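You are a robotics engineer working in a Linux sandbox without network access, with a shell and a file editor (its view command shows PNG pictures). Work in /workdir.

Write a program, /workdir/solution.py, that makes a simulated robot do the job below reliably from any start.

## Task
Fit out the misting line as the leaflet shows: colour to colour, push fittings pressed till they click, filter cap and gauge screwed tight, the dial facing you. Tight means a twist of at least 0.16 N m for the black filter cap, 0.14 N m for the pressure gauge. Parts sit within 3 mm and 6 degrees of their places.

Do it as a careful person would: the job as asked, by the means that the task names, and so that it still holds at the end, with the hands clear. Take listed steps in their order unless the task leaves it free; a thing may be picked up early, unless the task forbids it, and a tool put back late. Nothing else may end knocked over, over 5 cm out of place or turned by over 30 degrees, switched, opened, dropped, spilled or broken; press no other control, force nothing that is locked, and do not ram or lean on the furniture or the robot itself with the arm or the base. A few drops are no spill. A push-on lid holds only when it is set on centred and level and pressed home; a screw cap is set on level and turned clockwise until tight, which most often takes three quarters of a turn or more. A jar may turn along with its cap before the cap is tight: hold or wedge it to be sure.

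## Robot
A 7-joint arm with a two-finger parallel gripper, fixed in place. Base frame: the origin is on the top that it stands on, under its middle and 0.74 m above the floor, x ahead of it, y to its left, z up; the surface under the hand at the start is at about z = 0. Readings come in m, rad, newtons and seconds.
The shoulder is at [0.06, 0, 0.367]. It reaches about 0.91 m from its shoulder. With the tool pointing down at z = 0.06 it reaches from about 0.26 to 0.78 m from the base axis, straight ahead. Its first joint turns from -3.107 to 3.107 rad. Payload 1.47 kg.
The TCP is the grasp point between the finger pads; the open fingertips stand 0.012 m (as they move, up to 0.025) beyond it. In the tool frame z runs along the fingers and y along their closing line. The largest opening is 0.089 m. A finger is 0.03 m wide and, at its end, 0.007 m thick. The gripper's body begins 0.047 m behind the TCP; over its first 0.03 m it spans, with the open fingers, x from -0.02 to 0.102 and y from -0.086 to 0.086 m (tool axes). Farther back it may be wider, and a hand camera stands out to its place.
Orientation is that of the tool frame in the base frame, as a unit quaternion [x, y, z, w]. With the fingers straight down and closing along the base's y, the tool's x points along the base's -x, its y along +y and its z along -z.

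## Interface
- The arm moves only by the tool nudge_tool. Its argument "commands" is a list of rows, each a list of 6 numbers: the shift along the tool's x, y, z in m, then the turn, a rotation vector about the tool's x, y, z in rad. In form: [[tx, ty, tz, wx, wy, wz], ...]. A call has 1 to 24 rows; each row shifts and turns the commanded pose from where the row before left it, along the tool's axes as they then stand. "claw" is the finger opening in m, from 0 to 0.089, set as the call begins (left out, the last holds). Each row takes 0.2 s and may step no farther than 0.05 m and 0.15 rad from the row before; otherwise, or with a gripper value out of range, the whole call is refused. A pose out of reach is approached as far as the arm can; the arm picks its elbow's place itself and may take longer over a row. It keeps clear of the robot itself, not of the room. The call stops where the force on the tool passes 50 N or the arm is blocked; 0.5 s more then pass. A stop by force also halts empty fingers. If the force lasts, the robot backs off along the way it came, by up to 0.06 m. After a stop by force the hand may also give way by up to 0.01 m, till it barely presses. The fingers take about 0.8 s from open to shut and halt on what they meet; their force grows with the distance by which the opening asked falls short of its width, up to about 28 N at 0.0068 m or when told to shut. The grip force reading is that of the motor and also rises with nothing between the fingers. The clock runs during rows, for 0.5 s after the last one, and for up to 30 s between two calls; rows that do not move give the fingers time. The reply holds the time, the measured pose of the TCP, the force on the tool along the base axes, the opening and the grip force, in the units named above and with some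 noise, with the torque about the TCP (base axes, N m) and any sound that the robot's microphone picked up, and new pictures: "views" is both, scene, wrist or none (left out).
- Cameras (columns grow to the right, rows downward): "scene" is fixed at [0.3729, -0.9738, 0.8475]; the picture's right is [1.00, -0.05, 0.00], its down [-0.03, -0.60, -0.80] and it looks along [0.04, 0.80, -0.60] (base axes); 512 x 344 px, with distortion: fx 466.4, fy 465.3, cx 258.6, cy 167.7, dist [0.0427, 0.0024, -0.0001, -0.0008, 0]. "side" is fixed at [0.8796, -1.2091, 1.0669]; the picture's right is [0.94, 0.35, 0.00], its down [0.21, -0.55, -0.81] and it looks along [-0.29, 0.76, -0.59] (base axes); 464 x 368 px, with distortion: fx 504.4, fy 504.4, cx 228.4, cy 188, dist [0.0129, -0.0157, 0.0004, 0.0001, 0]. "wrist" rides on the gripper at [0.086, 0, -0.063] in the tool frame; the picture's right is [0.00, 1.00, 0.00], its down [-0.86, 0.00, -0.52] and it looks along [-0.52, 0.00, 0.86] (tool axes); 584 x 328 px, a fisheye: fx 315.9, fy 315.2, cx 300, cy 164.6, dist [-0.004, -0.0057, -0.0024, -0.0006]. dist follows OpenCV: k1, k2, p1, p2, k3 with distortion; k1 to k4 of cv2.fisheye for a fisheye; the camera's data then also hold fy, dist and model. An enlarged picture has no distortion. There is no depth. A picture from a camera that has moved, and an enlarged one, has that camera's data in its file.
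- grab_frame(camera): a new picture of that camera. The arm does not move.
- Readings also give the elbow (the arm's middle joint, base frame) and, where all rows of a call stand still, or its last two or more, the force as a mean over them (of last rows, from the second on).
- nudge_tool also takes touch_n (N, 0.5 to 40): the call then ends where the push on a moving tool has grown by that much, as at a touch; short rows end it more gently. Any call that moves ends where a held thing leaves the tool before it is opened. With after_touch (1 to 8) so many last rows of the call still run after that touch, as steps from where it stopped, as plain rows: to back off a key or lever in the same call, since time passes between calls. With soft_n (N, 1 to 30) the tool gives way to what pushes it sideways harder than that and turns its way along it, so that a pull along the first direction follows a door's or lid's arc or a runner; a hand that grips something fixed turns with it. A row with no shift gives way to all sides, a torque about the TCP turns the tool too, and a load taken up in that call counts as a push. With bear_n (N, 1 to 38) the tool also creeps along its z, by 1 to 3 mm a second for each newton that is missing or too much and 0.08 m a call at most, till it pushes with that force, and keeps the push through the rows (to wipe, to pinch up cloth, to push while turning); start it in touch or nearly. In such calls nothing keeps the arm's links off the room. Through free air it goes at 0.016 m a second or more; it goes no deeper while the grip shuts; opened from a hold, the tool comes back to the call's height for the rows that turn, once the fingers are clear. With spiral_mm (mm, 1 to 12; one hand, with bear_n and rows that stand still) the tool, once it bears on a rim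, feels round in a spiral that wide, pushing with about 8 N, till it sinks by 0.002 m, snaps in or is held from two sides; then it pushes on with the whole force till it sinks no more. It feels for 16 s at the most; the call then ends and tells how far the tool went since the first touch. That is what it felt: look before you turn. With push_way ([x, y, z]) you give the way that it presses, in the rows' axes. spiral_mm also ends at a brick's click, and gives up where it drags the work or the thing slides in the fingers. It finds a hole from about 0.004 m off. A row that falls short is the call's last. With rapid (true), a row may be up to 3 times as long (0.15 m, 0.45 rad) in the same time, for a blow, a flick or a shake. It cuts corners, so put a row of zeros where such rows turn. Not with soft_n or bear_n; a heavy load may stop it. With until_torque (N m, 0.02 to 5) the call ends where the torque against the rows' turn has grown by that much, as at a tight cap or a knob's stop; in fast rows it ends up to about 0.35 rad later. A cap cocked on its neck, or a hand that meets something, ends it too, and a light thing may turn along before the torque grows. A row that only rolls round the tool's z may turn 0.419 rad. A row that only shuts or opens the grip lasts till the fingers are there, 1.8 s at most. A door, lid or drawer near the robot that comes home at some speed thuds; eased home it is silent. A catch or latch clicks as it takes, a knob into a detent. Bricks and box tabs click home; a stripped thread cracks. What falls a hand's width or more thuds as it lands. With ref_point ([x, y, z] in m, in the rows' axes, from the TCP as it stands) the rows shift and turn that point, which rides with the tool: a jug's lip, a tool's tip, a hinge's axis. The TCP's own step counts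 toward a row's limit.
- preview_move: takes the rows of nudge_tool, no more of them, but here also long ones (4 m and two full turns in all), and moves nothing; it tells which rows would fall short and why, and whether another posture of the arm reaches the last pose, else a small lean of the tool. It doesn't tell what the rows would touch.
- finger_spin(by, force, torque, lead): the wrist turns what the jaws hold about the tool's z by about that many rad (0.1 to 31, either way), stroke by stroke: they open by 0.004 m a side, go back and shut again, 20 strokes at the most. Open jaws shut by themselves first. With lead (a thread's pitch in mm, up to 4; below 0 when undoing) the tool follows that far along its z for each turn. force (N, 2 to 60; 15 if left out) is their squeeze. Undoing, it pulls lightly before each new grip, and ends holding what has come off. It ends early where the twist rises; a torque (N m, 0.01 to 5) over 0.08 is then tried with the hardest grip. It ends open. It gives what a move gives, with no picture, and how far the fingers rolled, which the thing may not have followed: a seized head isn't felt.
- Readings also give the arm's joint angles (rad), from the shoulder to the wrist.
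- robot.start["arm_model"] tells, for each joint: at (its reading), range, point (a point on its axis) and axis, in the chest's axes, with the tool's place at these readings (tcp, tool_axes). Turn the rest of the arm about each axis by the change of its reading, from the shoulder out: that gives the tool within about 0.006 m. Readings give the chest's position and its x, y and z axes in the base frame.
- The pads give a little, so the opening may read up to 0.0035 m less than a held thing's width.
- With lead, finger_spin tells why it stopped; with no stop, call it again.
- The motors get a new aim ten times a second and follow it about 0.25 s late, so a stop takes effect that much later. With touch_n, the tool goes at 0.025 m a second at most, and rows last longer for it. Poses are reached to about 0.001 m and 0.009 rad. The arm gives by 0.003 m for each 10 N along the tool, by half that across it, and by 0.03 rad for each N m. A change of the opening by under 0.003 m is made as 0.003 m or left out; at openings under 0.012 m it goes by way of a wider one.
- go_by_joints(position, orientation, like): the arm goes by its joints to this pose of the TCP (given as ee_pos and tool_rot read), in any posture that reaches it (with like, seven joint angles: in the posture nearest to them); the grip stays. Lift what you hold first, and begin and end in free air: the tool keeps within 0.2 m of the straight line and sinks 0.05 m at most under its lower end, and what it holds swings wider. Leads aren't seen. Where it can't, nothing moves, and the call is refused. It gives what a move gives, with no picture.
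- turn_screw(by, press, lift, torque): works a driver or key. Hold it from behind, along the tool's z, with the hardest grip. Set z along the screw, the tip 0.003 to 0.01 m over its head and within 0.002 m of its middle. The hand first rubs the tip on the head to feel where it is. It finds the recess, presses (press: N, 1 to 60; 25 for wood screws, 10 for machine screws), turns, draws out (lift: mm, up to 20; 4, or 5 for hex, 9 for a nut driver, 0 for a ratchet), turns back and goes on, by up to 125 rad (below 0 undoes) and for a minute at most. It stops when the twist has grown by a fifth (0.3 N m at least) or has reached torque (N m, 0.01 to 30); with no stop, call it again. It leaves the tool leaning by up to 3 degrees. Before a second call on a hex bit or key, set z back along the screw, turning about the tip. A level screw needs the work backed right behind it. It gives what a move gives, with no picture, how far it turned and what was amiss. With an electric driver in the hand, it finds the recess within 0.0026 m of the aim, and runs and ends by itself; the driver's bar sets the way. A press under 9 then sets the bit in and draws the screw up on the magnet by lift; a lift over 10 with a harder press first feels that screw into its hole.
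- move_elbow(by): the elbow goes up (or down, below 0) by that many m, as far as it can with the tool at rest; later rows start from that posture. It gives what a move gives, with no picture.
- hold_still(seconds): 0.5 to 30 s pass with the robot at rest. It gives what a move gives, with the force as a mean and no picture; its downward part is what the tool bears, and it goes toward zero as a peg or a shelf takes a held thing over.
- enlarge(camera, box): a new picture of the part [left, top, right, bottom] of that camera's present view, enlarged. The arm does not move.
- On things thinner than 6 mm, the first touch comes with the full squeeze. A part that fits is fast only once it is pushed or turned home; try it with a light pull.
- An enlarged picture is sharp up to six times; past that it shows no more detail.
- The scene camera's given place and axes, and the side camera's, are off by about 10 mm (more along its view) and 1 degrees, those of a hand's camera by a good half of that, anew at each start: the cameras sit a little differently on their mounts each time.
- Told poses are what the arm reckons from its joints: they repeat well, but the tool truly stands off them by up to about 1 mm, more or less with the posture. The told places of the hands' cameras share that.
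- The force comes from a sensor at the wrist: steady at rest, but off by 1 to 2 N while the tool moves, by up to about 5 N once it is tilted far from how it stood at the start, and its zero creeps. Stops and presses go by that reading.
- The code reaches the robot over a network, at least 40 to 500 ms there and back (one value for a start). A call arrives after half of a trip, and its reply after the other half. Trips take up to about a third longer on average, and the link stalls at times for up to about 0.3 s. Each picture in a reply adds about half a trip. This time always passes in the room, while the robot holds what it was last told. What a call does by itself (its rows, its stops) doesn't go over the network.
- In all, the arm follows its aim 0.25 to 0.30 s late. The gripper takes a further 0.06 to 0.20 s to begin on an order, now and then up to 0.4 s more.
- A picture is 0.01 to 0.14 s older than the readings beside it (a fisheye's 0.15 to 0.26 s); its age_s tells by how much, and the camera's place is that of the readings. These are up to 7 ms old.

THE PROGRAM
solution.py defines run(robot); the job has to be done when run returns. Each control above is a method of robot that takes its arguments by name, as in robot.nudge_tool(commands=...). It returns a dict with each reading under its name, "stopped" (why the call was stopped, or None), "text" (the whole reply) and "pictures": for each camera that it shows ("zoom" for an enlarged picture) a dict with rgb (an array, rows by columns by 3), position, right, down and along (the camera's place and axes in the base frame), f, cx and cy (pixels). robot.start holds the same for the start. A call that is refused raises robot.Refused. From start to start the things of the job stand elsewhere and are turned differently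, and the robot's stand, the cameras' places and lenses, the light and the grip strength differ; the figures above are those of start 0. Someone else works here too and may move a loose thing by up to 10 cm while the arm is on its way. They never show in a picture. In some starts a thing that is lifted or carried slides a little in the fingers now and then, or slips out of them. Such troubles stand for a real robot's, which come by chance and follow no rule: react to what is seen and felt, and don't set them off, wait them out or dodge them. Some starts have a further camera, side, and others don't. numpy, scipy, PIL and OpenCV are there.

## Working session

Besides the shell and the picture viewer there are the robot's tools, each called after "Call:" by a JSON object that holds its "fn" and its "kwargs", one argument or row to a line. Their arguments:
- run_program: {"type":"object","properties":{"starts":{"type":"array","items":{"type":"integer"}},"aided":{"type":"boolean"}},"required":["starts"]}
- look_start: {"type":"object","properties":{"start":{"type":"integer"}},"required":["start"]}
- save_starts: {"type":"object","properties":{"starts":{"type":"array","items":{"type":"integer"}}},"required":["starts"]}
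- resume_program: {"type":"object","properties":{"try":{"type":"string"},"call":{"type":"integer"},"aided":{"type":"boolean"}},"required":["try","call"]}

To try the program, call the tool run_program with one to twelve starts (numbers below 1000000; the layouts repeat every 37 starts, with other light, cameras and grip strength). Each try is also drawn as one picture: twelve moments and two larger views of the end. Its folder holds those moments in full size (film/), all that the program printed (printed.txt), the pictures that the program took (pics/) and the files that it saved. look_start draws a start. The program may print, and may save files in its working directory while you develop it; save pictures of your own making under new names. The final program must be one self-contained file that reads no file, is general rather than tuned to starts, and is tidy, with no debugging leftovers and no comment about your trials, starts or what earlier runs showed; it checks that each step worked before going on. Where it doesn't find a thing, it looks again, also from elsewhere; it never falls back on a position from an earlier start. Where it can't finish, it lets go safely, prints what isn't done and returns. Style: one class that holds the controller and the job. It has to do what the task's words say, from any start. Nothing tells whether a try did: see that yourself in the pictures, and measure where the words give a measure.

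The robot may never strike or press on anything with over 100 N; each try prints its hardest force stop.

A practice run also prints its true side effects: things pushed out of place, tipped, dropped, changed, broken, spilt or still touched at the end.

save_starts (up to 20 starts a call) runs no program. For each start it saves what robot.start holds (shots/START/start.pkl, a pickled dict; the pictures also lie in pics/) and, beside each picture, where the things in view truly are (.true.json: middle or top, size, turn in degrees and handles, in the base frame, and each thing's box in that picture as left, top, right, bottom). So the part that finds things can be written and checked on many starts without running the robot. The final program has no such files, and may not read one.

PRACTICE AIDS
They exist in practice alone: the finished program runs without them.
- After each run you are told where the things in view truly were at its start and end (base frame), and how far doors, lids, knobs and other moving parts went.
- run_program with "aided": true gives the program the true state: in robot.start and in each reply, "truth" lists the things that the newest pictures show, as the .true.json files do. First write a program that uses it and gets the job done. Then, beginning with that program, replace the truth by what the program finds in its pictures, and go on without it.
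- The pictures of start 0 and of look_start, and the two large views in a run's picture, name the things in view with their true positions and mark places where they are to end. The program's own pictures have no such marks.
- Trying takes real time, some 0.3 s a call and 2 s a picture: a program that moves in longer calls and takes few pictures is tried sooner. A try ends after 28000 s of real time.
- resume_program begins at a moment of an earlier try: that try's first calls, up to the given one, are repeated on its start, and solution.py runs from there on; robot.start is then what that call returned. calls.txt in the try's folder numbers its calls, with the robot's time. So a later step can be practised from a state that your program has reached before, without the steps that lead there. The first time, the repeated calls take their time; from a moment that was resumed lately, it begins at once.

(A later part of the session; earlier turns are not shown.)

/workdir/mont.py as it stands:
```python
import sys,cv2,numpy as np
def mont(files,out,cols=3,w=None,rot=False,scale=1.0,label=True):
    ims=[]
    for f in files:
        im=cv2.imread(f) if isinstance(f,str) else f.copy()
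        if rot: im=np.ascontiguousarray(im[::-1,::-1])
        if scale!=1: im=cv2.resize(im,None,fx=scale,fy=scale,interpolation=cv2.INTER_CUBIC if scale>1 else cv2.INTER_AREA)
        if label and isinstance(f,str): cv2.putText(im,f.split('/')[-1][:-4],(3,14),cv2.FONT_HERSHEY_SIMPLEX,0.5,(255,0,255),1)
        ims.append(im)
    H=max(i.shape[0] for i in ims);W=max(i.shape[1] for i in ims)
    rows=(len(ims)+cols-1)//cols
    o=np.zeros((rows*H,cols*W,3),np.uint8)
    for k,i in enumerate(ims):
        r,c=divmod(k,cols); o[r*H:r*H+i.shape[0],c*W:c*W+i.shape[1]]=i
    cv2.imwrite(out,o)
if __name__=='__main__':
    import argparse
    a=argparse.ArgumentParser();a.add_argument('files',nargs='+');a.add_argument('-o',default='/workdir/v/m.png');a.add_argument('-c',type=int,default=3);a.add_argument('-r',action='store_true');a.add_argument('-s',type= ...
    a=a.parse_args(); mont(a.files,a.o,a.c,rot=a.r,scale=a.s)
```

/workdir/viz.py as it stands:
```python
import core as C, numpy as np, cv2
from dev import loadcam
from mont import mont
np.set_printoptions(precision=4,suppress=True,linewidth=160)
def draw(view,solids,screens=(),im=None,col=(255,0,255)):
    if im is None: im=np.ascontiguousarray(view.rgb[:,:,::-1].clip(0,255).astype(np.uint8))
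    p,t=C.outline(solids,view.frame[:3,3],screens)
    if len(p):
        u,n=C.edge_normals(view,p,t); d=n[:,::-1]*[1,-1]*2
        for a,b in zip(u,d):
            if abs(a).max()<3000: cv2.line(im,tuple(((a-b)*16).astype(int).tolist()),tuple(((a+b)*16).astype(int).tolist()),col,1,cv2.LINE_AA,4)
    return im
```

```bash
cd /workdir && cat src/b_solids.py src/d_vision.py | cut -c1-200
```

```text
# ---------------------------------------------------------------- solids

CELL = 0.2 * MM


def lathe(profile, frame=np.eye(4), step=2.0):
    """A turned solid. Rows: height and radius in mm, paint of the band that follows."""
    section = np.array([row[:2] for row in profile], float) * MM
    low, high, radius = section[:, 0].min(), section[:, 0].max(), section[:, 1].max()
    corner = np.array([low, -radius]) - 6 * MM
    size = np.ceil((np.array([high, radius]) + 6 * MM - corner) / CELL).astype(int)
    inside = np.zeros(size, np.uint8)
    for side in (1, -1):
        polygon = ((section * [1, side] - corner) / CELL)[:, ::-1]
        cv2.fillPoly(inside, [np.round(polygon * 16).astype(np.int32)], 1, shift=4)
    field = cv2.distanceTransform(1 - inside, cv2.DIST_L2, 5) - cv2.distanceTransform(inside, cv2.DIST_L2, 5)

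    def circle(height, r, pitch):
        angles = spaced(0, 2 * np.pi, min(0.5, pitch * MM / max(r, 1e-4)))
        out = np.c_[np.cos(angles), np.sin(angles), 0 * angles]
        return out * r + height * UP, out

    edges, skin = [], []
    for i, (height, r) in enumerate(section):
        if r > 0:
            points, out = circle(height, r, step)
            edges.append(np.c_[points, np.cross(UP, out)])
        if i + 1 < len(section):
            run = section[i + 1] - section[i]
            along = unit(run)
            for t in spaced(0, 1, 1.3 * step * MM / np.linalg.norm(run)):
                points, out = circle(*(section[i] + t * run), 1.3 * step)
                paint = np.full(len(points), PAINTS.index(profile[i][2]))
                skin.append(np.c_[points, out * along[0] - UP * along[1], paint])
    return bounded(SimpleNamespace(frame=frame, section=section, corner=corner, field=field * CELL, step=step * MM,
                                   middle=(low + high) / 2 * UP, half=np.array([radius, radius, (high - low) / 2]),
                                   edges=np.vstack(edges), skin=np.vstack(skin)))


def block(low, high, paint="any", frame=np.eye(4), step=10.0):
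    """A box between two corners given in mm."""
    low, high = np.minimum(low, high) * MM, np.maximum(low, high) * MM
    edges, skin = [], []
    for axis in range(3):
        others = [(axis + 1) % 3, (axis + 2) % 3]
        for a, b in itertools.product(*[(low[k], high[k]) for k in others]):
            edges += [np.r_[np.roll([t, a, b], axis), np.eye(3)[axis]] for t in spaced(low[axis], high[axis], step * MM)]
        grid = list(itertools.product(*[spaced(low[k], high[k], step * MM) for k in others]))
        for level, sign in ((low[axis], -1), (high[axis], 1)):
            skin += [np.r_[np.roll([level, a, b], axis), sign * np.eye(3)[axis], PAINTS.index(paint)] for a, b in grid]
    return bounded(SimpleNamespace(frame=frame, section=None, middle=(low + high) / 2, half=(high - low) / 2,
                                   edges=np.array(edges), skin=np.array(skin)))


def placed(shape, frame):
    """A shape, which is a list of solids, moved to a pose."""
    return [bounded(SimpleNamespace(**{**vars(solid), "frame": frame @ solid.frame})) for solid in shape]


def bounded(solid):
    """The solid with the corners of its bounding box in the frame that it is placed in."""
    middle, extent = carry(solid.frame, solid.middle), abs(solid.frame[:3, :3]) @ solid.half
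    solid.bounds = np.array([middle - extent, middle + extent])
    return solid


def distance(shape, points, reach=0.1):
    """Signed distance of points from a shape, exact enough up to reach."""
    flat = points.reshape(-1, 3)
    nearest, columns = np.full(len(flat), reach), flat.T.copy()
    bounds = np.reshape([solid.bounds for solid in shape], (-1, 2, 3)) + [[-reach], [reach]]
    for index in np.flatnonzero(((bounds[:, 0] < columns.max(1)) & (bounds[:, 1] > columns.min(1))).all(1)):
        solid, (low, high) = shape[index], bounds[index]
        near = np.flatnonzero((columns[2] < high[2]) & (columns[0] > low[0]) & (columns[0] < high[0])
                              & (columns[1] > low[1]) & (columns[1] < high[1]) & (columns[2] > low[2]))
        if not len(near):
            continue
        local = (flat[near] - solid.frame[:3, 3]) @ solid.frame[:3, :3]
        over = abs(local - solid.middle) - solid.half
        if solid.section is None:
            gap = np.linalg.norm(np.maximum(over, 0), axis=1) + np.minimum(over.max(1), 0)
        else:
            radial = np.hypot(local[:, 0], local[:, 1])
            cell = np.round((np.c_[local[:, 2], radial] - solid.corner) / CELL).astype(int)
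            cell = np.clip(cell, 0, np.array(solid.field.shape) - 1)
            hull = np.hypot(np.maximum(radial - solid.half[0], 0), np.maximum(over[:, 2], 0))
            gap = solid.field[cell[:, 0], cell[:, 1]]
            gap = np.where(hull > 0, np.maximum(gap, hull), gap)
        nearest[near] = np.minimum(nearest[near], gap)
    return nearest.reshape(points.shape[:-1])


# A line of sight is probed finely where it leaves a thing, and again where it passes the hand.
SIGHT_STEPS = np.cumsum(np.minimum(0.7 * 1.15 ** np.arange(36), 9)) * MM
HAND_STEPS = np.arange(50, 135, 7) * MM


def in_sight(points, eye, screens):
    """Which points can be seen from eye past the screening solids."""
    if not len(points):
        return np.zeros(0, bool)
    rays = eye - points
    length = np.linalg.norm(rays, axis=1)[:, None]
    steps = np.minimum(SIGHT_STEPS, length - 0.03) / length
    if length.min() > SIGHT_STEPS[-1]:
        steps = np.c_[steps, 1 - HAND_STEPS / length]
    return distance(screens, points[:, None] + rays[:, None] * steps[..., None], MM).min(1) > -0.35 * MM


def outline(shape, eye, screens=()):
    """Points and tangents of the shape's edges and limbs that can be seen from eye."""
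    rows = []
    for solid in shape:
        found = [solid.edges]
        if solid.section is not None:
            local = carry(inverse(solid.frame), eye)
            for (z0, r0), (z1, r1) in zip(solid.section, solid.section[1:]):
                if z1 - z0 < 1.5 * MM:
                    continue
                cosine = (r0 + (r1 - r0) / (z1 - z0) * (local[2] - z0)) / max(np.hypot(*local[:2]), 1e-9)
                for side in (1, -1) if abs(cosine) < 1 else ():
                    out = heading(bearing(local) + side * np.arccos(cosine))
                    first, last = out * r0 + z0 * UP, out * r1 + z1 * UP
                    t = spaced(0, 1, 0.7 * solid.step / (z1 - z0))[:, None]
                    found.append(np.c_[first + t * (last - first), np.tile(unit(last - first), (len(t), 1))])
        found = np.vstack(found)
        rows.append(np.c_[carry(solid.frame, found[:, :3]), found[:, 3:] @ solid.frame[:3, :3].T])
    rows = np.vstack(rows)
    rows = rows[in_sight(rows[:, :3], eye, list(shape) + list(screens))]
    return rows[:, :3], rows[:, 3:]


def surface(shape, eye, screens=(), most=400):
    """Points, paints and apparent areas of the shape's faces that can be seen from eye."""
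    rows = np.vstack([np.c_[carry(s.frame, s.skin[:, :3]), s.skin[:, 3:6] @ s.frame[:3, :3].T, s.skin[:, 6]]
                      for s in shape])
    facing = (unit(eye - rows[:, :3]) * rows[:, 3:6]).sum(1)
    keep = np.flatnonzero((facing > 0.15) & (rows[:, 6] != PAINTS.index("any")))
    keep = keep[np.unique(np.linspace(0, len(keep) - 1, most).astype(int))] if len(keep) else keep
    keep = keep[in_sight(rows[keep, :3], eye, list(shape) + list(screens))]
    return rows[keep, :3], rows[keep, 6].astype(int), facing[keep]


def hull_points(shape):
    return np.vstack([carry(s.frame, np.vstack([s.skin[:, :3], s.edges[:, :3]])) for s in shape])


# ---------------------------------------------------------------- pictures

WOOD = np.array([1.0, 0.82, 0.65])


def told_frame(picture):
    rot = Rotation.from_matrix(np.c_[picture["right"], picture["down"], picture["along"]]).as_matrix()
    return pose(rot, picture["position"])


def make_view(picture, correction=np.eye(4), balance=1):
    """A picture with its corrected camera pose; balance is the gain that makes the bench look like WOOD."""
    told = told_frame(picture)
    return SimpleNamespace(told=told, frame=told @ correction, rgb=np.asarray(picture["rgb"], np.float32),
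                           focal=np.array([picture["f"], picture.get("fy", picture["f"])]),
                           centre=np.array([picture["cx"], picture["cy"]]), balance=balance, cache={},
                           fisheye=picture["dist"] if picture.get("model") == "fisheye" else None)


def project(view, points):
    local = (points - view.frame[:3, 3]) @ view.frame[:3, :3]
    if view.fisheye is None:
        flat = local[..., :2] / np.maximum(local[..., 2:], 1e-3)
    else:
        angle = np.arctan2(np.hypot(local[..., :1], local[..., 1:2]), local[..., 2:])
        flat = unit(local[..., :2]) * angle * np.polyval([*view.fisheye[::-1], 1], angle ** 2)
    return flat * view.focal + view.centre


def on_level(view, pixels, height):
    """Where the rays through pixels meet a level plane."""
    flat = (np.asarray(pixels, float) - view.centre) / view.focal
    if view.fisheye is not None:
        angle = bent = np.linalg.norm(flat, axis=-1, keepdims=True)
        for _ in range(5):
            angle = bent / np.polyval([*view.fisheye[::-1], 1], angle ** 2)
        flat = unit(flat) * np.tan(angle)
    rays = np.concatenate([flat, np.ones_like(flat[..., :1])], -1) @ view.frame[:3, :3].T
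    return view.frame[:3, 3] + rays * (height - view.frame[2, 3]) / np.minimum(rays[..., 2:], -1e-3)


def framed(view, pixels, border=3):
    return ((pixels >= border) & (pixels < np.array(view.rgb.shape[1::-1]) - border)).all(-1)


def pixels_per_metre(view, point):
    return view.focal[0] / np.linalg.norm(point - view.frame[:3, 3])


def sample(image, pixels):
    pixels = pixels.astype(np.float32)
    return cv2.remap(image, pixels[..., 0], pixels[..., 1], cv2.INTER_LINEAR, borderMode=cv2.BORDER_REPLICATE)


def blurred(view, sigma):
    sigma = 2 ** (round(2 * np.log2(max(sigma, 1))) / 2)
    if sigma not in view.cache:
        view.cache[sigma] = cv2.GaussianBlur(view.rgb, (0, 0), sigma)
    return view.cache[sigma]


def white_balance(images):
    """Gains from the bench, the commonest warm colour in the pictures."""
    rgb = np.vstack([image[::4, ::4].reshape(-1, 3) for image in images])
    warm = rgb[(rgb[:, 0] > 60) & (rgb[:, 0] < 235) & (rgb[:, 0] > 1.2 * rgb[:, 2])]
    if len(warm) < 0.1 * len(rgb):
        warm = rgb[rgb[:, 0] > 30]
    gain = WOOD / np.median(warm / warm[:, :1], axis=0)
    return (gain / gain.mean()).astype(np.float32)


def paint_maps(view):
    """For each of PAINTS, how well each pixel agrees with it, from 0 to 1."""
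    if "paints" not in view.cache:
        raw = blurred(view, 1)
        kept = ramp(raw.max(2, keepdims=True), 255, 240)
        hue, sat, value = cv2.split(cv2.cvtColor(raw * (1 + kept * (view.balance - 1)), cv2.COLOR_RGB2HSV))
        sat = sat * value / (value + 6)
        bench = value[(abs(hue - 30) < 15) & (sat > 0.15) & (sat < 0.55)]
        light = value / (np.median(bench) if bench.size > 0.03 * value.size else 140)

        def hues(low, high, soft):
            return ramp(abs((hue - (low + high) / 2 + 180) % 360 - 180), (high - low) / 2 + soft, (high - low) / 2)

        warm = hues(10, 50, 25)
        plain = warm * ramp(sat, 0.26, 0.13) + (1 - warm) * ramp(sat, 0.42, 0.28)
        maps = dict(
            any=np.ones_like(hue),
            blue=hues(200, 232, 12) * ramp(sat, 0.25, 0.42),
            yellow=hues(42, 66, 6) * np.maximum(ramp(sat, 0.35, 0.52), ramp(hue, 45, 52) * ramp(sat, 0.22, 0.35)),
            green=hues(105, 155, 20) * ramp(sat, 0.15, 0.3),
            red=hues(-15, 7, 6) * ramp(sat, 0.25, 0.42),
            orange=hues(14, 25, 5) * ramp(sat, 0.42, 0.58),
            brass=hues(33, 58, 6) * ramp(sat, 0.45, 0.62),
            black=np.maximum(plain * np.interp(light, (0.6, 0.9, 1.3, 1.7), (1, 0.55, 0.45, 0)), ramp(light, 0.25, 0.15)),
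            grey=np.maximum(plain, 0.6 * ramp(sat, 0.35, 0.25)) * ramp(light, 0.15, 0.3),
            white=plain * ramp(light, 0.5, 0.9))
        view.cache["paints"] = np.stack([maps[paint] for paint in PAINTS]).astype(np.float32)
    return view.cache["paints"]


def edge_normals(view, points, tangents):
    pixels = project(view, points)
    along = unit(project(view, points + 1e-5 * tangents) - pixels)
    return pixels, along[:, ::-1] * [1, -1]


def match_edges(view, points, tangents, reach):
    """For model edge points, the nearby picture edge: its pixel, the edge normal and a weight."""
    pixels, normals = edge_normals(view, points, tangents)
    pitch = max(0.5, reach * pixels_per_metre(view, points.mean(0)) / 10)
    offsets = np.arange(-17, 18) * pitch
    line = pixels[:, None] + normals[:, None] * offsets[:, None]
    image, sideways = blurred(view, 0.8 * pitch), 2 * max(pitch, 1) * (normals[:, ::-1] * [1, -1])[:, None]
    profile = sum(sample(image, line + k * sideways) for k in (-1, 0, 1)) / 3
    slope = np.linalg.norm(profile[:, 2:] - profile[:, :-2], axis=2) / min(pitch, 1)
    peak = (slope[:, 1:-1] > slope[:, :-2]) & (slope[:, 1:-1] >= slope[:, 2:])
    strength = slope[:, 1:-1] ** 2 / (slope[:, 1:-1] ** 2 + 12 ** 2)
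    merit = peak * strength * slope[:, 1:-1] ** 0.3 * np.exp(-0.5 * (offsets[2:-2] / (7 * pitch)) ** 2)
    rows, best = np.arange(len(points)), merit.argmax(1)
    before, at, after = (slope[rows, best + k] for k in range(3))
    offset = offsets[best + 2] + pitch * np.clip(0.5 * (before - after) / np.minimum(before - 2 * at + after, -1e-6), -1, 1)
    weight = (peak * strength)[rows, best] * framed(view, pixels)
    return pixels + normals * offset[:, None], normals, weight


def misses(view, points, matches):
    """How far model points lie off their matched edges, in metres at the thing."""
    pixels, normals, _ = matches
    return ((project(view, points) - pixels) * normals).sum(1) / pixels_per_metre(view, points.mean(0))


def robust_solve(residuals, weights, spread, offset, scale):
    """Parameters that minimise robust residuals under a Gaussian prior centred on -offset."""
    x, free = np.zeros(len(spread)), np.flatnonzero(spread)
    base = residuals(x)
    jacobian = np.stack([(residuals(1e-6 * np.eye(len(x))[k]) - base) / 1e-6 for k in free], 1)
    prior = 1 / np.asarray(spread)[free] ** 2
    for _ in range(6):
        w = weights / (1 + ((base + jacobian @ x[free]) / scale) ** 2) ** 2 / (0.5 * MM) ** 2
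        x[free] = -np.linalg.solve(jacobian.T @ (jacobian * w[:, None]) + np.diag(prior),
                                   jacobian.T @ (w * base) + prior * offset[free])
    return x


def refine(shape, frame, sights, spread, axes=None, reaches=(2.2, 1.6, 1.2, 0.9, 0.6, 0.4, 0.3)):
    """Fit a shape's pose to the edges in sights, which are pairs of a view and what screens it.

    spread is the expected error of the first guess: three shifts and three turns in the pose axes.
    Returns the pose and the share of the outline that the pictures support.
    """
    axes = shift(frame[:3, 3]) if axes is None else axes
    to_axes, total, support = inverse(axes), np.zeros(6), 0.0
    for reach in np.array(reaches) * MM:
        solids, terms = placed(shape, frame), []
        for view, screens in sights:
            points, tangents = outline(solids, view.frame[:3, 3], screens)
            keep = framed(view, project(view, points))
            if keep.sum() >= 8:
                terms.append((view, points[keep], match_edges(view, points[keep], tangents[keep], reach)))
        if not terms:
            return frame, 0.0

        def residuals(x):
            motion = axes @ screw(x) @ to_axes
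            return np.concatenate([misses(view, carry(motion, points), found) for view, points, found in terms])

        weights = np.concatenate([found[2] for _, _, found in terms])
        step = robust_solve(residuals, weights, np.array(spread, float), total, reach)
        frame, total = axes @ screw(step) @ to_axes @ frame, total + step
        support = np.mean(np.minimum(2 * weights, 1) * (abs(residuals(step)) < max(0.35 * MM, reach / 2)))
    return frame, support


def edge_maps(view, sigma):
    """For each of eight directions, how clearly each pixel lies on an edge that faces that way, from 0 to 1."""
    sigma = 2 ** (round(2 * np.log2(max(sigma, 1))) / 2)
    if ("edges", sigma) not in view.cache:
        dx, dy = (cv2.Sobel(blurred(view, sigma), -1, 1 - k, k, scale=0.3 * sigma) for k in (0, 1))
        even, odd = (dx * dx - dy * dy).sum(2), (2 * dx * dy).sum(2)
        maps = np.array([np.maximum(even * np.cos(a) + odd * np.sin(a), 0) for a in np.arange(8) * np.pi / 4], np.float32)
        view.cache["edges", sigma] = maps / (np.hypot(even, odd) + 25 ** 2)
    return view.cache["edges", sigma]


def probes_of(solids, view, screens):
    """What a picture should show of solids: pixels, map numbers and signed weights, for paints and for edges.

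    share is the part of their outline that the screens leave in sight.
    """
    eye = view.frame[:3, 3]
    points, paints, areas = surface(solids, eye, screens, 260)
    rim, tangents = outline(solids, eye)
    seen = np.flatnonzero(in_sight(rim, eye, screens))
    if min(len(points), len(seen)) < 8:
        return None
    weights, share = areas / np.sqrt(np.bincount(paints, areas)[paints]), len(seen) / len(rim)
    rim, tangents = rim[seen[::1 + len(seen) // 120]], tangents[seen[::1 + len(seen) // 120]]
    across = 1.6 * MM * unit(np.cross(tangents, rim - eye))
    halo = np.vstack([rim + across, rim - across])
    depth = np.linspace(-1, 1, 41)[:, None] * 2 * max(np.linalg.norm(s.half) for s in solids)
    halo = halo[distance(solids, halo[:, None] + unit(halo - eye)[:, None] * depth, 2 * MM).min(1) > 0.8 * MM]
    inner, outer = project(view, points), project(view, halo)
    beside = paints[np.linalg.norm(outer[:, None] - inner, axis=2).argmin(1)] if len(halo) else paints[:0]
    pixels, normals = edge_normals(view, rim, tangents)
    return SimpleNamespace(
        share=share,
        paints=(np.vstack([inner, outer]), np.r_[paints, beside],
                np.r_[weights / weights.sum(), np.full(len(halo), -0.6 / max(len(halo), 1))]),
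        edges=(pixels, np.round(bearing(normals.T) * 8 / np.pi).astype(int) % 8, np.full(len(rim), 1 / len(rim))))


def probe_scores(view, maps, probes, slides=np.zeros((1, 2))):
    """How well the maps agree with the probes when these are slid by each of slides."""
    pixels, numbers, weights = probes
    at = np.round(pixels + slides[:, None]).astype(int)
    seen = framed(view, at, 0)
    at = at * seen[..., None]
    return (maps[numbers, at[..., 1], at[..., 0]] * seen) @ weights


def slide_search(shape, frame, view, screens, radius):
    """Slide a guessed pose across the picture, by up to radius, to where paints and edges agree best."""
    probes = probes_of(placed(shape, frame), view, screens)
    if probes is None:
        return -1.0, np.zeros(2)
    scale, best, coarse = pixels_per_metre(view, frame[:3, 3]), np.zeros(2), max(radius / 14, MM)
    for span, pitch in ((radius, coarse), (coarse, 0.3 * MM)):
        steps = np.arange(-(span // pitch), span // pitch + 1) * pitch * scale
        slides = best + np.stack(np.meshgrid(steps, steps), -1).reshape(-1, 2)
        scores = (0.4 * probe_scores(view, paint_maps(view), probes.paints, slides)
                  + 0.6 * probe_scores(view, edge_maps(view, max(pitch, 0.8 * MM) / 2 * scale), probes.edges, slides))
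        best = slides[np.argmax(scores - 1e-5 * np.linalg.norm(slides - best, axis=1))]
    return scores.max() * probes.share ** 0.2, best


def best_fit(shape, guesses, view, screens, radius, spread, axes=None, amend=lambda frame: frame):
    """The best of guessed poses once slid across the picture, amended and refined, with its merit from 0 to 1.

    Without axes the shape rests on something and slides level; with them it slides across the line of sight.
    Poses that amend turns into None are left out, and those that hide much of the shape rank lower.
    """
    middle, tries = shape[-1].bounds.mean(0), []
    for guess in guesses:
        score, slide = slide_search(shape, guess, view, screens, radius)
        point = carry(guess, middle)
        if axes is None:
            move = on_level(view, project(view, point) + slide, point[2]) - point
        else:
            move = view.frame[:3, :2] @ (slide / view.focal) * ((point - view.frame[:3, 3]) @ view.frame[:3, 2])
        tries.append((score, shift(move) @ guess))
    amended = ((score, amend(guess)) for score, guess in sorted(tries, key=lambda entry: -entry[0]) if score > 0.1)
    tries = list(itertools.islice((entry for entry in amended if entry[1] is not None), 5))
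    best = SimpleNamespace(merit=0.0, rank=0.0, frame=guesses[0])
    for guess in [guess for score, guess in tries if score > tries[0][0] - 0.15]:
        pivot = pose(np.eye(3) if axes is None else axes[:3, :3], carry(guess, middle))
        frame, support = refine(shape, guess, [(view, screens)], spread, pivot)
        probes = probes_of(placed(shape, frame), view, screens)
        if probes:
            merit = np.sqrt(support * (0.2 + 0.8 * max(0, probe_scores(view, paint_maps(view), probes.paints)[0])))
            if merit * probes.share ** 0.2 > best.rank:
                best = SimpleNamespace(merit=merit, rank=merit * probes.share ** 0.2, frame=frame)
    return best


def covered(view, solids):
    """The mask of the pixels that the solids cover."""
    mask = np.zeros(view.rgb.shape[:2], np.uint8)
    for solid in solids:
        points = carry(solid.frame, solid.edges[:, :3])
        points = points[(points - view.frame[:3, 3]) @ view.frame[:3, 2] > 0.01]
        if len(points) > 2:
            cv2.fillConvexPoly(mask, cv2.convexHull(project(view, points).round().astype(np.int32)), 1)
    return cv2.dilate(mask, np.ones((3, 3), np.uint8)) > 0


def spots(view, paint, size, ignored):
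    """Pixels at the middle of patches of a paint, about size across, outside the ignored pixels; best first."""
    shown = paint_maps(view)[PAINTS.index(paint)] * ~ignored
    sigma = 0.3 * size * view.focal[0] / view.frame[2, 3]
    blob = cv2.GaussianBlur(shown, (0, 0), sigma) - cv2.GaussianBlur(shown, (0, 0), 2.5 * sigma)
    window = np.ones((int(3 * sigma) | 1,) * 2, np.uint8)
    rows, columns = np.nonzero((blob == cv2.dilate(blob, window)) & (blob > 0.1))
    pixels = np.c_[columns, rows][np.argsort(-blob[rows, columns])]
    return pixels[np.linalg.norm(on_level(view, pixels, 0)[:, :2], axis=1) < 1]


def agreement(views, frames, points, paints, weights):
    """For each of frames, how well weighted points in that frame show their paints in the views."""
    world = carry_each(frames, points)
    shown, seen = 0, 0
    for view in views:
        at = project(view, world).round().astype(int)
        inside = framed(view, at, 0)
        at = at * inside[..., None]
        inside &= ~view.hidden[at[..., 1], at[..., 0]]
        shown, seen = shown + paint_maps(view)[paints, at[..., 1], at[..., 0]] * inside, seen + inside
    return (shown / np.maximum(seen, 1)) @ weights


def find_line(views):
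    """The line's rough pose, from a blue and a green spot with the rest of the line about them, or None."""
    frames = []
    for view in views:
        blue, green = (on_level(view, spots(view, c, 0.02, view.hidden)[:12], PORT_TOP * MM) for c in ("blue", "green"))
        frames += [level_pose(*b[:2], bearing(g - b) + swing) for b in blue for g in green
                   if abs(np.linalg.norm(g - b) - 2 * PORT_PITCH * MM) < 0.012 for swing in (-0.03, 0, 0.03)]
    if not frames:
        return None
    marks = [(x + dx, dy, z, paint) for x, z, paint in (
        (0, PORT_TOP, "blue"), (PORT_PITCH, PORT_TOP, "yellow"), (2 * PORT_PITCH, PORT_TOP, "green"),
        (BUNG_X, PORT_TOP, "grey"), (GAUGE_X, PORT_TOP, "brass"), (TAP_X, 58, "brass"), (BOWL_X + 15, 70, "grey"),
        (-32, 45, "grey"), (82, 45, "grey")) for dx, dy in ((8, 0), (-8, 0), (0, 8), (0, -8))]
    points, paints = np.array([m[:3] for m in marks]) * MM, np.array([PAINTS.index(m[3]) for m in marks])
    scores = np.max([agreement([view], np.array(frames), points, paints, np.full(len(marks), 1 / len(marks)))
                     for view in views], axis=0)
    return frames[scores.argmax()] if scores.max() > 0.45 else None


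def find_leaflet(views, line):
    """The pose of the leaflet behind the line, from its white margin."""
    across, up = spaced(-0.2, 0.2, 0.02), spaced(0.01, 0.14, 0.02)
    points = np.vstack([[(x, 0, inset) for x in across] + [(s * (0.21 - inset), 0, z) for z in up for s in (1, -1)]
                        for inset in (0.006, -0.006)])
    weights = np.repeat([1, -1], len(points) // 2) / len(points) * 2
    points, best = carry(SHEET, points), line @ shift(0, 0.25, 0)
    for pitch, count in ((0.008, 22), (0.002, 5)):
        steps = np.arange(-count, count + 1) * pitch
        frames = np.array([best @ level_pose(x, y, 5 * angle) for x in steps for y in steps
                           for angle in steps[count - 4:count + 5]])
        scores = agreement(views, frames, points, PAINTS.index("white"), weights)
        best = frames[scores.argmax()]
    return best


def camera_correction(sightings, line):
    """The camera's true pose in its told frame, and the line's pose, from pixels of known points of the line."""
    def residuals(x):
        errors = []
        for view, point, pixel in sightings:
            view.frame, point = view.told @ screw(x[:6]), carry(line @ screw(x[6:]), point)
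            errors.append((project(view, point) - pixel) / pixels_per_metre(view, point))
        return np.concatenate(errors)

    x, spread = np.zeros(12), np.array([6 * MM] * 3 + [0.02] * 3 + [0.02, 0.02, MM, 0, 0, 0.1])
    for scale in (8 * MM, 2 * MM, 0.6 * MM):
        x = x + robust_solve(lambda step: residuals(x + step), np.ones(2 * len(sightings)), spread, x, scale)
    return screw(x[:6]), line @ screw(x[6:])
```

```bash
cd /workdir && cat devrun.py lv.py ck.py ed.py; python3 lv.py 26 9 '> present yellow nozzle' 80 1
```

```text
"""dev wrapper: logging, checkpoints"""
import sys,time,pickle,os,traceback,glob,json
sys.path.insert(0,'/workdir')
import core as C, numpy as np, cv2
from viz import draw
np.set_printoptions(precision=4,suppress=True,linewidth=200)
NAMES={'filter screen':'screen','black filter cap':'cap','pressure gauge':'gauge','red tap knob':'knob','white bung':'bung'}
for c in C.COLOURS: NAMES.update({c+' riser':c+' riser',c+' check valve':c+' valve',c+' mist nozzle':c+' nozzle'})
LOG=open('log.txt','w',buffering=1)
T0=time.time()
def log(*a): print(*a,file=LOG)
SKIP=('stopped','text','clock','ee_pos','tool_rot','wrist_force','ft_torque','opening','gripper_force','joint angles','elbow',"joints allow a turn about the tool's z of",'chest position','chest axes','truth','pictures','arm_model','mean force')
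class Proxy:
    def __init__(s,robot,n=0): s.r=robot; s.start=robot.start; s.Refused=robot.Refused; s.n=n; s.truth={}; s.real=0; s.last=robot.start
    def __getattr__(s,k):
        f=getattr(s.r,k)
        def call(**a):
            t=time.time()
            try: r=f(**a)
            except s.Refused as e: log('   REFUSED',k,e,np.array(a.get('like',0)).round(2)); raise
            s.real+=time.time()-t; s.n+=1
            for x in r.get('truth',[]) or []: s.truth[NAMES.get(x['name'],x['name'])]=x
            if k in('enlarge','grab_frame'): log('  #%d %s %s'%(s.n,k,a.get('box','')))
            else:
                s.last=r
                o={q:v for q,v in a.items() if q not in('commands','position','orientation','like')}
                if 'like' in a: o['q']=r['joint angles']; o['dq']=float(abs(np.array(a['like'])-r['joint angles']).max().round(2))
                if 'commands' in a: o['sum']=(np.sum(a['commands'],0)*1000).round(1).tolist()
                log('  #%d t%.0f %s'%(s.n,r['clock'],k[:5]),o,(np.array(r['ee_pos'])*1000).round(1),'F',r.get('mean force',r['wrist_force']),r['ft_torque'],'op',r['opening'],r['stopped'] or '',{q:v for q,v in r.items() if q not in SKIP and not q.startswith('stop')} or '')
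            return r
        return call
_best=C.best_fit
CUR=[None]; COUNT=[0]
def best_fit(shape,guesses,view,screens,*a,**k):
    f=_best(shape,guesses,view,screens,*a,**k); me=CUR[0]
    name=next((n for n,s in C.SHAPES.items() if s is shape),None) or '?'
    log('    fit',name,'m%.2f'%f.merit,(f.frame[:3,3]*1000).round(1),f.frame[:3,2].round(3))
    if f.merit>0.4 or len(guesses)<15:
        COUNT[0]+=1
        cv2.imwrite('fit_%04d_%03d_%s.jpg'%(me.robot.n,COUNT[0],name.replace(' ','_')),draw(view,C.placed(shape,f.frame),screens))
    return f
C.best_fit=best_fit
def traced(cls,names):
    for n in names:
        if not hasattr(cls,n): continue
        def mk(n,f):
            def g(s,*a,**k):
                t=time.time(); r0=s.robot.real
                log('>',n,*[x for x in a if isinstance(x,(str,float,int))])
                try: return f(s,*a,**k)
                except RuntimeError as e: log('!',n,e); raise
                finally:
                    d=time.time()-t
                    if d>3: log('<',n,'%.1fs (robot %.1fs)'%(d,s.robot.real-r0))
            return g
        setattr(cls,n,mk(n,getattr(cls,n)))
def save(f,tag):
    d={k:v for k,v in vars(f).items() if k not in('robot',)}
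    pickle.dump((f.robot.n,d),open('ck_%s.pkl'%tag.replace(' ','_'),'wb')); log('CHECKPOINT',tag,f.robot.n)
DEFAULTS=dict(mishaps=0,failed_grasps=[],wound=False,dial_allowance=0.07)
def make(robot,ck=None):
    if ck is None: f=C.Fitter(Proxy(robot))
    else:
        n,d=pickle.load(open(ck,'rb')); f=C.Fitter.__new__(C.Fitter); vars(f).update(DEFAULTS); vars(f).update(d); f.note_line(f.line); f.robot=Proxy(robot,n)
        if 'ee_pos' in robot.start: f.read(robot.start)
    CUR[0]=f; return f
def errors(f):
    out=[]
    for n,fr in f.places.items():
        if n in f.robot.truth:
            c=C.carry(fr,[0,0,C.length_of(n)/2]); out.append('%s %s'%(n,((c-f.robot.truth[n]['centre'])*1000).round(0).astype(int)))
    return '; '.join(out)
def full(robot,ck=None,first=None):
    traced(C.Fitter,'survey calibrate search scan identify look_at travel route examine fetch pick put_down present inspect sight_base layovers set_in push press hover grip regrip face_dial screw_in fasten fit withdraw sight_dial loosen sweep'.split())
    f=make(robot,ck); fit=C.Fitter.fit
    def fit2(s,name):
        if name=='screen': log('line',s.line[:3,3],np.degrees(C.bearing(s.line[:3,0])),'missing',[n for n in C.PARTS if n not in s.places],errors(s))
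        if not ck or name!=first: save(s,name)
        ok=fit(s,name); log('RESULT',name,ok); return ok
    C.Fitter.fit=fit2
    try:
        if ck:
            left=list(C.PARTS); left=left[left.index(first):]
            while left and f.fit(left[0]): left.pop(0)
            f.withdraw()
        else: left=f.work()
        print('LEFT',left[:1])
    except Exception: log(traceback.format_exc()); print(traceback.format_exc()[-400:]); save(f,'crash')
    print('real %.0f robot %.0f calls %d'%(time.time()-T0,f.robot.real,f.robot.n))
"""compact log viewer: lv.py run start from_regex [n] [k-th hit] [after_regex] ; env T=1 keeps torques"""
import sys,re,os
L=open('/workdir/runs/%s_start%s/log.txt'%(sys.argv[1].zfill(3),sys.argv[2])).read().split('\n')
j=[i for i,l in enumerate(L) if re.search(sys.argv[6],l)][0] if len(sys.argv)>6 else 0
hits=[i for i,l in enumerate(L) if i>=j and re.search(sys.argv[3],l)]
n=int(sys.argv[4]) if len(sys.argv)>4 else 40; k=int(sys.argv[5]) if len(sys.argv)>5 else 0
i=hits[k]; rng=L[i:i+4*n] if n>0 else L[max(0,i+4*n):i+1]
out=[]
for l in rng:
    if re.match(r'(> (route|travel|scan|inspect)|<)',l) or 'grab_frame' in l or 'enlarge' in l: continue
    l=re.sub(r"'push_way': \[.*?\], ","",l); l=re.sub(r"stopped in row (\d+): (.{0,34}).*?(\{|$)",lambda m:"STOP "+('' if 'changed by' in m[2] else m[2])+m[3],l)
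    if not os.environ.get('T'): l=re.sub(r"(F \[.*?\]) \[.*?\]",r"\1",l)
    l=re.sub(r"'sum': \[(.*?)\]",lambda m:'['+','.join('%g'%round(float(x),1 if k<3 else 0) for k,x in enumerate(m[1].split(','))).replace('-0,','0,')+']',l)
    l=re.sub(r"op 0\.0(\d\d)(\d?)",r"op\1.\2",l); l=re.sub(r"(\d\.\d\d)\d+",r"\1",l)
    l=re.sub(r" t\d+ nudge"," n",l); l=re.sub(r" t\d+ go_by.*?\}"," J",l); l=l.replace("'","").replace(", ",",").replace("  "," ").replace("0,0,0,0,0,0","still").replace(",0,0,0]","]").replace(",0,0,-0]","]").replace('touch_n: ','t')
    out.append(l.strip()[:170])
print('\n'.join(out[:n] if n>0 else out[n:]))
import pickle,numpy as np, core as C
np.set_printoptions(precision=3,suppress=True,linewidth=160)
def load(p):
    n,d=pickle.load(open(p,'rb')); f=C.Fitter.__new__(C.Fitter); vars(f).update(dict(mishaps=0,failed_grasps=[],wound=False,dial_allowance=0.07)); vars(f).update(d); f.note_line(f.line); return f
G='src/g_fitter.py'
def sub(old,new,path=G):
    s=open(path).read(); assert s.count(old)==1,(path,s.count(old),old); open(path,'w').write(s.replace(old,new))
def between(a,b,new,path=G):
    s=open(path).read(); i=s.index(a); j=s.index(b,i) if b else len(s); open(path,'w').write(s[:i]+new+s[j:])
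> present yellow nozzle
#1955 n {[-0.1,-0.2,-120]} [ 450.1 -226.6 177. ] F [-1.1,0.4,0.0] op17.5
#1956 J [335.7 -62. 232.9] F [-2.5,0.3,-1.1] op17.5
#1957 J [358.3 19.5 269.5] F [-4.1,-0.4,-1.4] op17.5
#1958 n {[60,0.3,-0.3]} [357.5 19.6 209.6] F [-3.9,-0.5,-1.2] op17.5
> sight_base yellow nozzle
#1959 n {[0,19.8,15.2]} [347.5 42.5 209.2] F [-3.7,-0.5,-1.2] op17.5
fit yellow valve m0.74 [366.6 33.4 136.6] [0. 0. 1.]
#1961 n {[-0.4,-40,-30]} [367.5 -4. 210.2] F [-4.0,-0.4,-1.1] op17.5
fit yellow valve m0.79 [366.4 33.8 136.5] [0. 0. 1.]
#1963 n {t5,[2.8,20,14.1]} [357.4 18.6 207.9] F [-4.0,-0.4,-1.1] op17.5
fit yellow nozzle m0.48 [366.  33.7 191.6] [-0.00 -0.   1.  ]
fit yellow nozzle m0.48 [366.  33.7 191.7] [-0.00 -0.00 1.  ]
#1965 n {t5,[7.5,-0.1,-0.3]} [357.  18.6 200.1] F [-3.9,-0.2,-0.9] op17.5
fit yellow nozzle m0.48 [366.1 33.6 183.7] [-0.00 -0.   1.  ]
fit yellow nozzle m0.48 [366.  33.6 183.7] [-0.00 0.   1.  ]
#1967 n {t5,[3.7,-0.5,-0.1]} [358.2 18.1 196.7] F [-3.9,-0.3,-1.2] op17.5
#1968 n {t5,[3.3,0.8,-0.3]} [357.1 17.4 193. ] F [-4.0,-0.4,-0.9] op17.5
#1969 n {t5,[2.1,0.2,0.9]} [357.4 18.3 191. ] F [-4.0,-0.2,-1.0] op17.5
> push 7 0.01
#1970 n {[still]} [357.3 18.3 191. ] F [-4.1,-0.24,-0.97] op17.5
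#1971 n {t2,[13.6,0,0]} [357.2 18.3 188.5] F [-4.0,-0.4,0.1] op17.5 STOP
#1972 n {[1,0,0]} [357.2 18.4 188.1] F [-4.08,-0.53,1.88] op17.5
#1973 n {[1,0,0]} [357.3 18.8 187.3] F [-4.16,-0.68,3.91] op17.5
#1974 n {[1,0,-0.1]} [357.3 18.9 187.1] F [-4.29,-0.91,5.75] op17.5
#1975 n {[1,0,-0.1]} [357.7 19.1 186.6] F [-4.64,-1.34,8.68] op17.5
#1976 n {[-2.7,0,-0.2]} [357.1 18.6 187.6] F [-3.64,-0.26,1.04] op17.5
#1977 n {bear_n: 14,spiral_mm: 2,[still]} [356.2 19. 186.6] F [-3.75,-1.13,6.67] op17.5 {the tool went since the first touch: [-0.00,0.0,-0.00]}
#1978 n {[-24,0,0]} [354.3 19.7 208.5] F [-3.8,-0.5,-1.4] op17.5
! set_in it doesnt go in
> set_in yellow nozzle
> present yellow nozzle
#1979 n {[-60,-0.1,-0.3]} [354.3 19.6 268.4] F [-3.9,-0.4,-1.1] op17.5
#1980 J [357.6 19.3 270.1] F [-3.9,-0.2,-1.1] op17.5
#1981 n {[60.6,-0.1,0.6]} [357.9 19.8 208.7] F [-3.9,-0.5,-1.0] op17.5
> sight_base yellow nozzle
#1982 n {[-0.1,19.8,15.3]} [349.  43.1 209. ] F [-3.9,-0.4,-1.2] op17.5
fit yellow valve m0.74 [366.6 33.4 136.6] [0. 0. 1.]
#1984 n {[0.5,-39,-31.2]} [367.  -4.3 209.2] F [-3.9,-0.5,-1.0] op17.5
fit yellow valve m0.79 [366.4 33.9 136.7] [0. 0. 1.]
#1986 n {t5,[1.4,19.5,15]} [357.4 19. 207.7] F [-3.9,-0.3,-1.0] op17.5
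fit yellow nozzle m0.48 [366.1 33.8 191.3] [-0.00 0.00 1.  ]
fit yellow nozzle m0.48 [366.1 33.8 191.3] [-0.00 0.00 1.  ]
#1988 n {t5,[7.1,-0.4,-0.4]} [357.1 18.8 200.7] F [-3.9,-0.1,-1.1] op17.5
fit yellow nozzle m0.48 [366.  33.8 184.4] [-0.00 0.00 1.  ]
fit yellow nozzle m0.48 [366.  33.8 184.3] [-0.00 0.00 1.  ]
#1990 n {t5,[4.1,-0.5,-0.1]} [358.1 18.4 196.5] F [-4.0,-0.3,-1.0] op17.5
#1991 n {t5,[2.9,0.5,-0.3]} [357.9 18.3 193. ] F [-4.0,-0.2,-1.0] op17.5
#1992 n {t5,[1.8,0.4,-0.1]} [356.8 18. 191.2] F [-3.5,-0.3,-1.1] op17.5
> push 7 0.01
#1993 n {[still]} [356.8 18. 191.2] F [-3.58,-0.21,-1.03] op17.5
#1994 n {t2,[13.6,0,0.1]} [356.6 18.5 188.5] F [-3.8,-0.2,-0.1] op17.5 STOP
#1995 n {[1,0,0]} [356.6 18.6 188.3] F [-3.88,-0.27,1.68] op17.5
#1996 n {[1,0,0]} [356.7 18.6 188.1] F [-3.91,-0.43,2.54] op17.5
#1997 n {[1,0,-0.1]} [357.2 18.6 187.5] F [-3.56,-0.52,5.21] op17.5
#1998 n {[1,0,0]} [357.  18.7 186.8] F [-3.76,-0.59,6.97] op17.5
#1999 n {[-2.2,0,-0.1]} [357.  18.6 187.3] F [-3.8,-0.23,1.46] op17.5
#2000 n {bear_n: 14,spiral_mm: 2,[still]} [356.  18.5 186.6] F [-2.75,-0.36,6.59] op17.5 {the tool went since the first touch: [-0.00,-0.00,-0.00]}
#2001 n {[-24,0,0]} [353.8 18.9 208.2] F [-3.7,-0.1,-1.2] op17.5
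! set_in it doesnt go in
> set_in yellow nozzle
> layovers yellow nozzle
> put_down
#2002 n {[-60,-0.1,0]} [353.7 19. 268.6] F [-3.9,-0.3,-1.5] op17.5
#2003 J [314.5 -78.1 229.6] F [-2.1,0.5,-1.0] op17.5
#2004 J [ 446.4 -225.7 180.9] F [-1.2,0.1,0.2] op17.5
#2005 n {[-10.6,0.7,99.2]} [ 445.6 -226.7  81.4] F [-1.1,0.1,0.0] op17.5
fit yellow nozzle m0.76 [ 461.5 -235.3  65.8] [-0.86 0.49 -0.10]
#2007 n {t5,[-4.9,-0.6,47]} [ 445.8 -226.4  34.5] F [-0.9,0.1,-0.1] op17.5
#2008 n {t2,[-0.2,0,1.5]} [ 445.9 -226.4  33.6] F [-1.1,0.0,0.1] op17.5
#2009 n {t2,[-0.2,0,1.5]} [ 445.9 -226.3  31.3] F [-1.0,-0.2,-0.1] op17.5
#2010 n {t2,[-0.2,0,1.5]} [ 445.9 -226.5  30.3] F [-1.1,0.1,-0.1] op17.5
#2011 n {claw: 0.03,[still]} [ 445.8 -226.5  30.3] F [-1.1,0.04,-0.15] op31.5
#2012 n {t8,[4.1,0,-39.8]} [ 446. -226.6  69.6] F [-1.0,0.1,0.0] op31.5
> fetch yellow nozzle
> examine yellow nozzle
> look_at 0.24 0.45
#2013 n {[12.4,-0.1,-119.4]} [ 445.8 -225.9 189.7] F [-0.8,-0.2,-0.1] op31.5
#2014 J [ 469.1 -242.2 179.4] F [-0.9,0.0,-0.2] op31.5
#2015 n {[-2.3,-0.3,20.6]} [ 469.4 -241.  158.5] F [-1.1,-0.1,0.1] op31.5
```

```bash
cd /workdir && ls runs/026_start9/fit_196*yellow* runs/026_start9/fit_1957* 2>/dev/null; python3 mont.py -o v/a.png -c 3 -s 0.8 runs/026_start9/fit_1960*yellow_valve.jpg runs/026_start9/fit_1962*yellow_valve.jpg $(ls runs/026_start9/fit_1964*yellow_nozzle.jpg) $(ls runs/026_start9/fit_1966*yellow_nozzle.jpg) runs/026_start9/fit_2006*; python3 lv.py 26 9 '> present blue nozzle' 50 -1
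```

```text
runs/026_start9/fit_1960_270_yellow_valve.jpg
runs/026_start9/fit_1962_271_yellow_valve.jpg
runs/026_start9/fit_1964_272_yellow_nozzle.jpg
runs/026_start9/fit_1964_273_yellow_nozzle.jpg
runs/026_start9/fit_1966_274_yellow_nozzle.jpg
runs/026_start9/fit_1966_275_yellow_nozzle.jpg
> present blue nozzle
#1874 n {[0.3,0.4,-120]} [ 453.6 -226.9 176.7] F [-1.2,0.0,-0.2] op17.8
#1875 J [435.6 -92. 258.6] F [-1.2,1.3,0.3] op17.8
#1876 J [366. -14.4 389.1] F [-1.7,2.4,0.6] op17.5
#1877 J [328.  90.1 269.4] F [-2.6,1.2,1.3] op17.5
#1878 n {[80.1,0,0.5]} [327.5 89.7 189.4] F [-2.8,1.2,1.4] op17.5
> sight_base blue nozzle
#1879 n {[-0.1,-23.1,9.6]} [305.  80.2 189.3] F [-2.6,1.3,1.4] op17.5
fit blue valve m0.68 [327.3 73.1 116.3] [0. 0. 1.]
#1881 n {[-0.1,45.6,-0.1]} [350.8 80.1 189.9] F [-2.7,1.3,1.2] op17.5
fit blue valve m0.77 [327.3 72.6 116.5] [0. 0. 1.]
#1883 n {t5,[2.7,-23.2,-9.6]} [327.6 89.9 186.8] F [-2.7,1.3,1.3] op17.5
fit blue nozzle m0.55 [327.3 72.8 170.5] [-0.00 -0.00 1.  ]
#1885 n {t5,[6.7,0,0.1]} [327.7 90. 180.2] F [-2.6,1.1,1.2] op17.5
fit blue nozzle m0.53 [327.5 72.9 164. ] [-0.00 -0.00 1.  ]
#1887 n {t5,[4.1,-0.1,0.1]} [327.9 90. 175.7] F [-2.7,1.4,1.6] op17.5
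#1888 n {t5,[2.6,-0.3,0.1]} [327.3 89.9 173.8] F [-2.7,1.4,1.4] op17.5
#1889 n {t5,[3.2,0.3,0]} [327.5 89.9 170.3] F [-2.8,1.3,1.4] op17.5
> push 7 0.01
#1890 n {[still]} [327.5 89.9 170.4] F [-2.74,1.21,1.33] op17.5
#1891 n {t2,[13.2,0,0.1]} [327.2 89.7 168.7] F [-2.5,1.4,2.4] op17.5 STOP
#1892 n {[1,0,0]} [327.3 89.7 168.3] F [-2.48,1.51,3.99] op17.5
#1893 n {[1,0,0]} [327.5 89.6 168.1] F [-2.57,1.64,4.75] op17.5
#1894 n {[1,0,-0.1]} [327.5 89.6 167.3] F [-2.92,1.62,6.24] op17.5
#1895 n {[1,0,-0.1]} [327.7 89.5 166.7] F [-3.32,1.95,9.54] op17.5
#1896 n {[-2.3,-0.1,-0.1]} [327.1 89.7 167.3] F [-1.59,0.93,3.74] op17.5
#1897 n {bear_n: 14,spiral_mm: 2,[still]} [327.7 89.8 165.1] F [-0.78,1.93,8.94] op17.5 {the tool went since the first touch: [0.00,0.00,-0.00]}
#1898 n {claw: 0.03,[still]} [327.9 89.8 165.1] F [-2.49,1.36,1.43] op31.5
#1899 n {t8,[-40,0.1,-0.2]} [326.5 89.4 202.4] F [-2.4,1.4,1.0] op31.5
> fasten blue nozzle
> press blue nozzle 44
> hover blue nozzle 0.06 0
#1900 n {[-60,-0.2,-0.5]} [326.4 89.3 262.9] F [-2.6,1.4,1.0] op31.5
#1901 J [297.8 52.9 233.4] F [-1.3,1.6,0.8] op31.5
#1902 J [328.2 73.2 249.4] F [-1.2,0.3,0.0] op31.5
#1903 n {[-0.2,-0.1,0.4]} [328.3 73.2 249.3] F [-1.1,0.3,0.0] op31.5
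#1904 n {claw: 0.0,[still]} [328.3 73.2 249.3] F [-1.21,0.33,0.07] op 0.0
#1905 n {t6,[-0.4,-0.1,40.7]} [327.6 73. 207.7] F [-1.0,0.2,0.3] op 0.0
#1906 n {t6,[0.1,0,-0.5]} [327.5 73. 208.9] F [-0.8,0.0,0.1] op 0.0
> push 44 0.01
#1907 n {[still]} [327.5 73. 208.8] F [-0.82,0.11,0.11] op 0.0
#1908 n {t2,[0,0,15]} [328.2 73.3 204.5] F [-1.0,0.3,0.7] op 0.0 STOP
#1909 n {[0,0,1]} [328.4 73.4 204.5] F [-1.52,0.11,2.54] op 0.0
#1910 n {[-0.1,-0.1,1]} [328.  73.1 204.5] F [-1.21,0.29,4.28] op 0.0
#1911 n {[0,-0.1,1]} [328.7 73.1 204.5] F [-2.19,-0.24,6.79] op 0.0
#1912 n {[-0.2,-0.1,1]} [328.8 73. 204.4] F [-2.53,-0.16,8.82] op 0.0
#1913 n {[-0.2,-0.1,1]} [328.5 73.3 204.3] F [-2.39,-0.77,10.68] op 0.0
#1914 n {[-0.3,0,1]} [329.2 73.3 204. ] F [-3.25,-0.9,12.62] op 0.0
#1915 n {[-0.4,-0.1,1]} [328.8 72.9 203.9] F [-2.7,-0.29,12.84] op 0.0
#1916 n {[-0.3,-0.1,1]} [328.5 73.3 203.7] F [-2.53,-0.55,14.5] op 0.0
```

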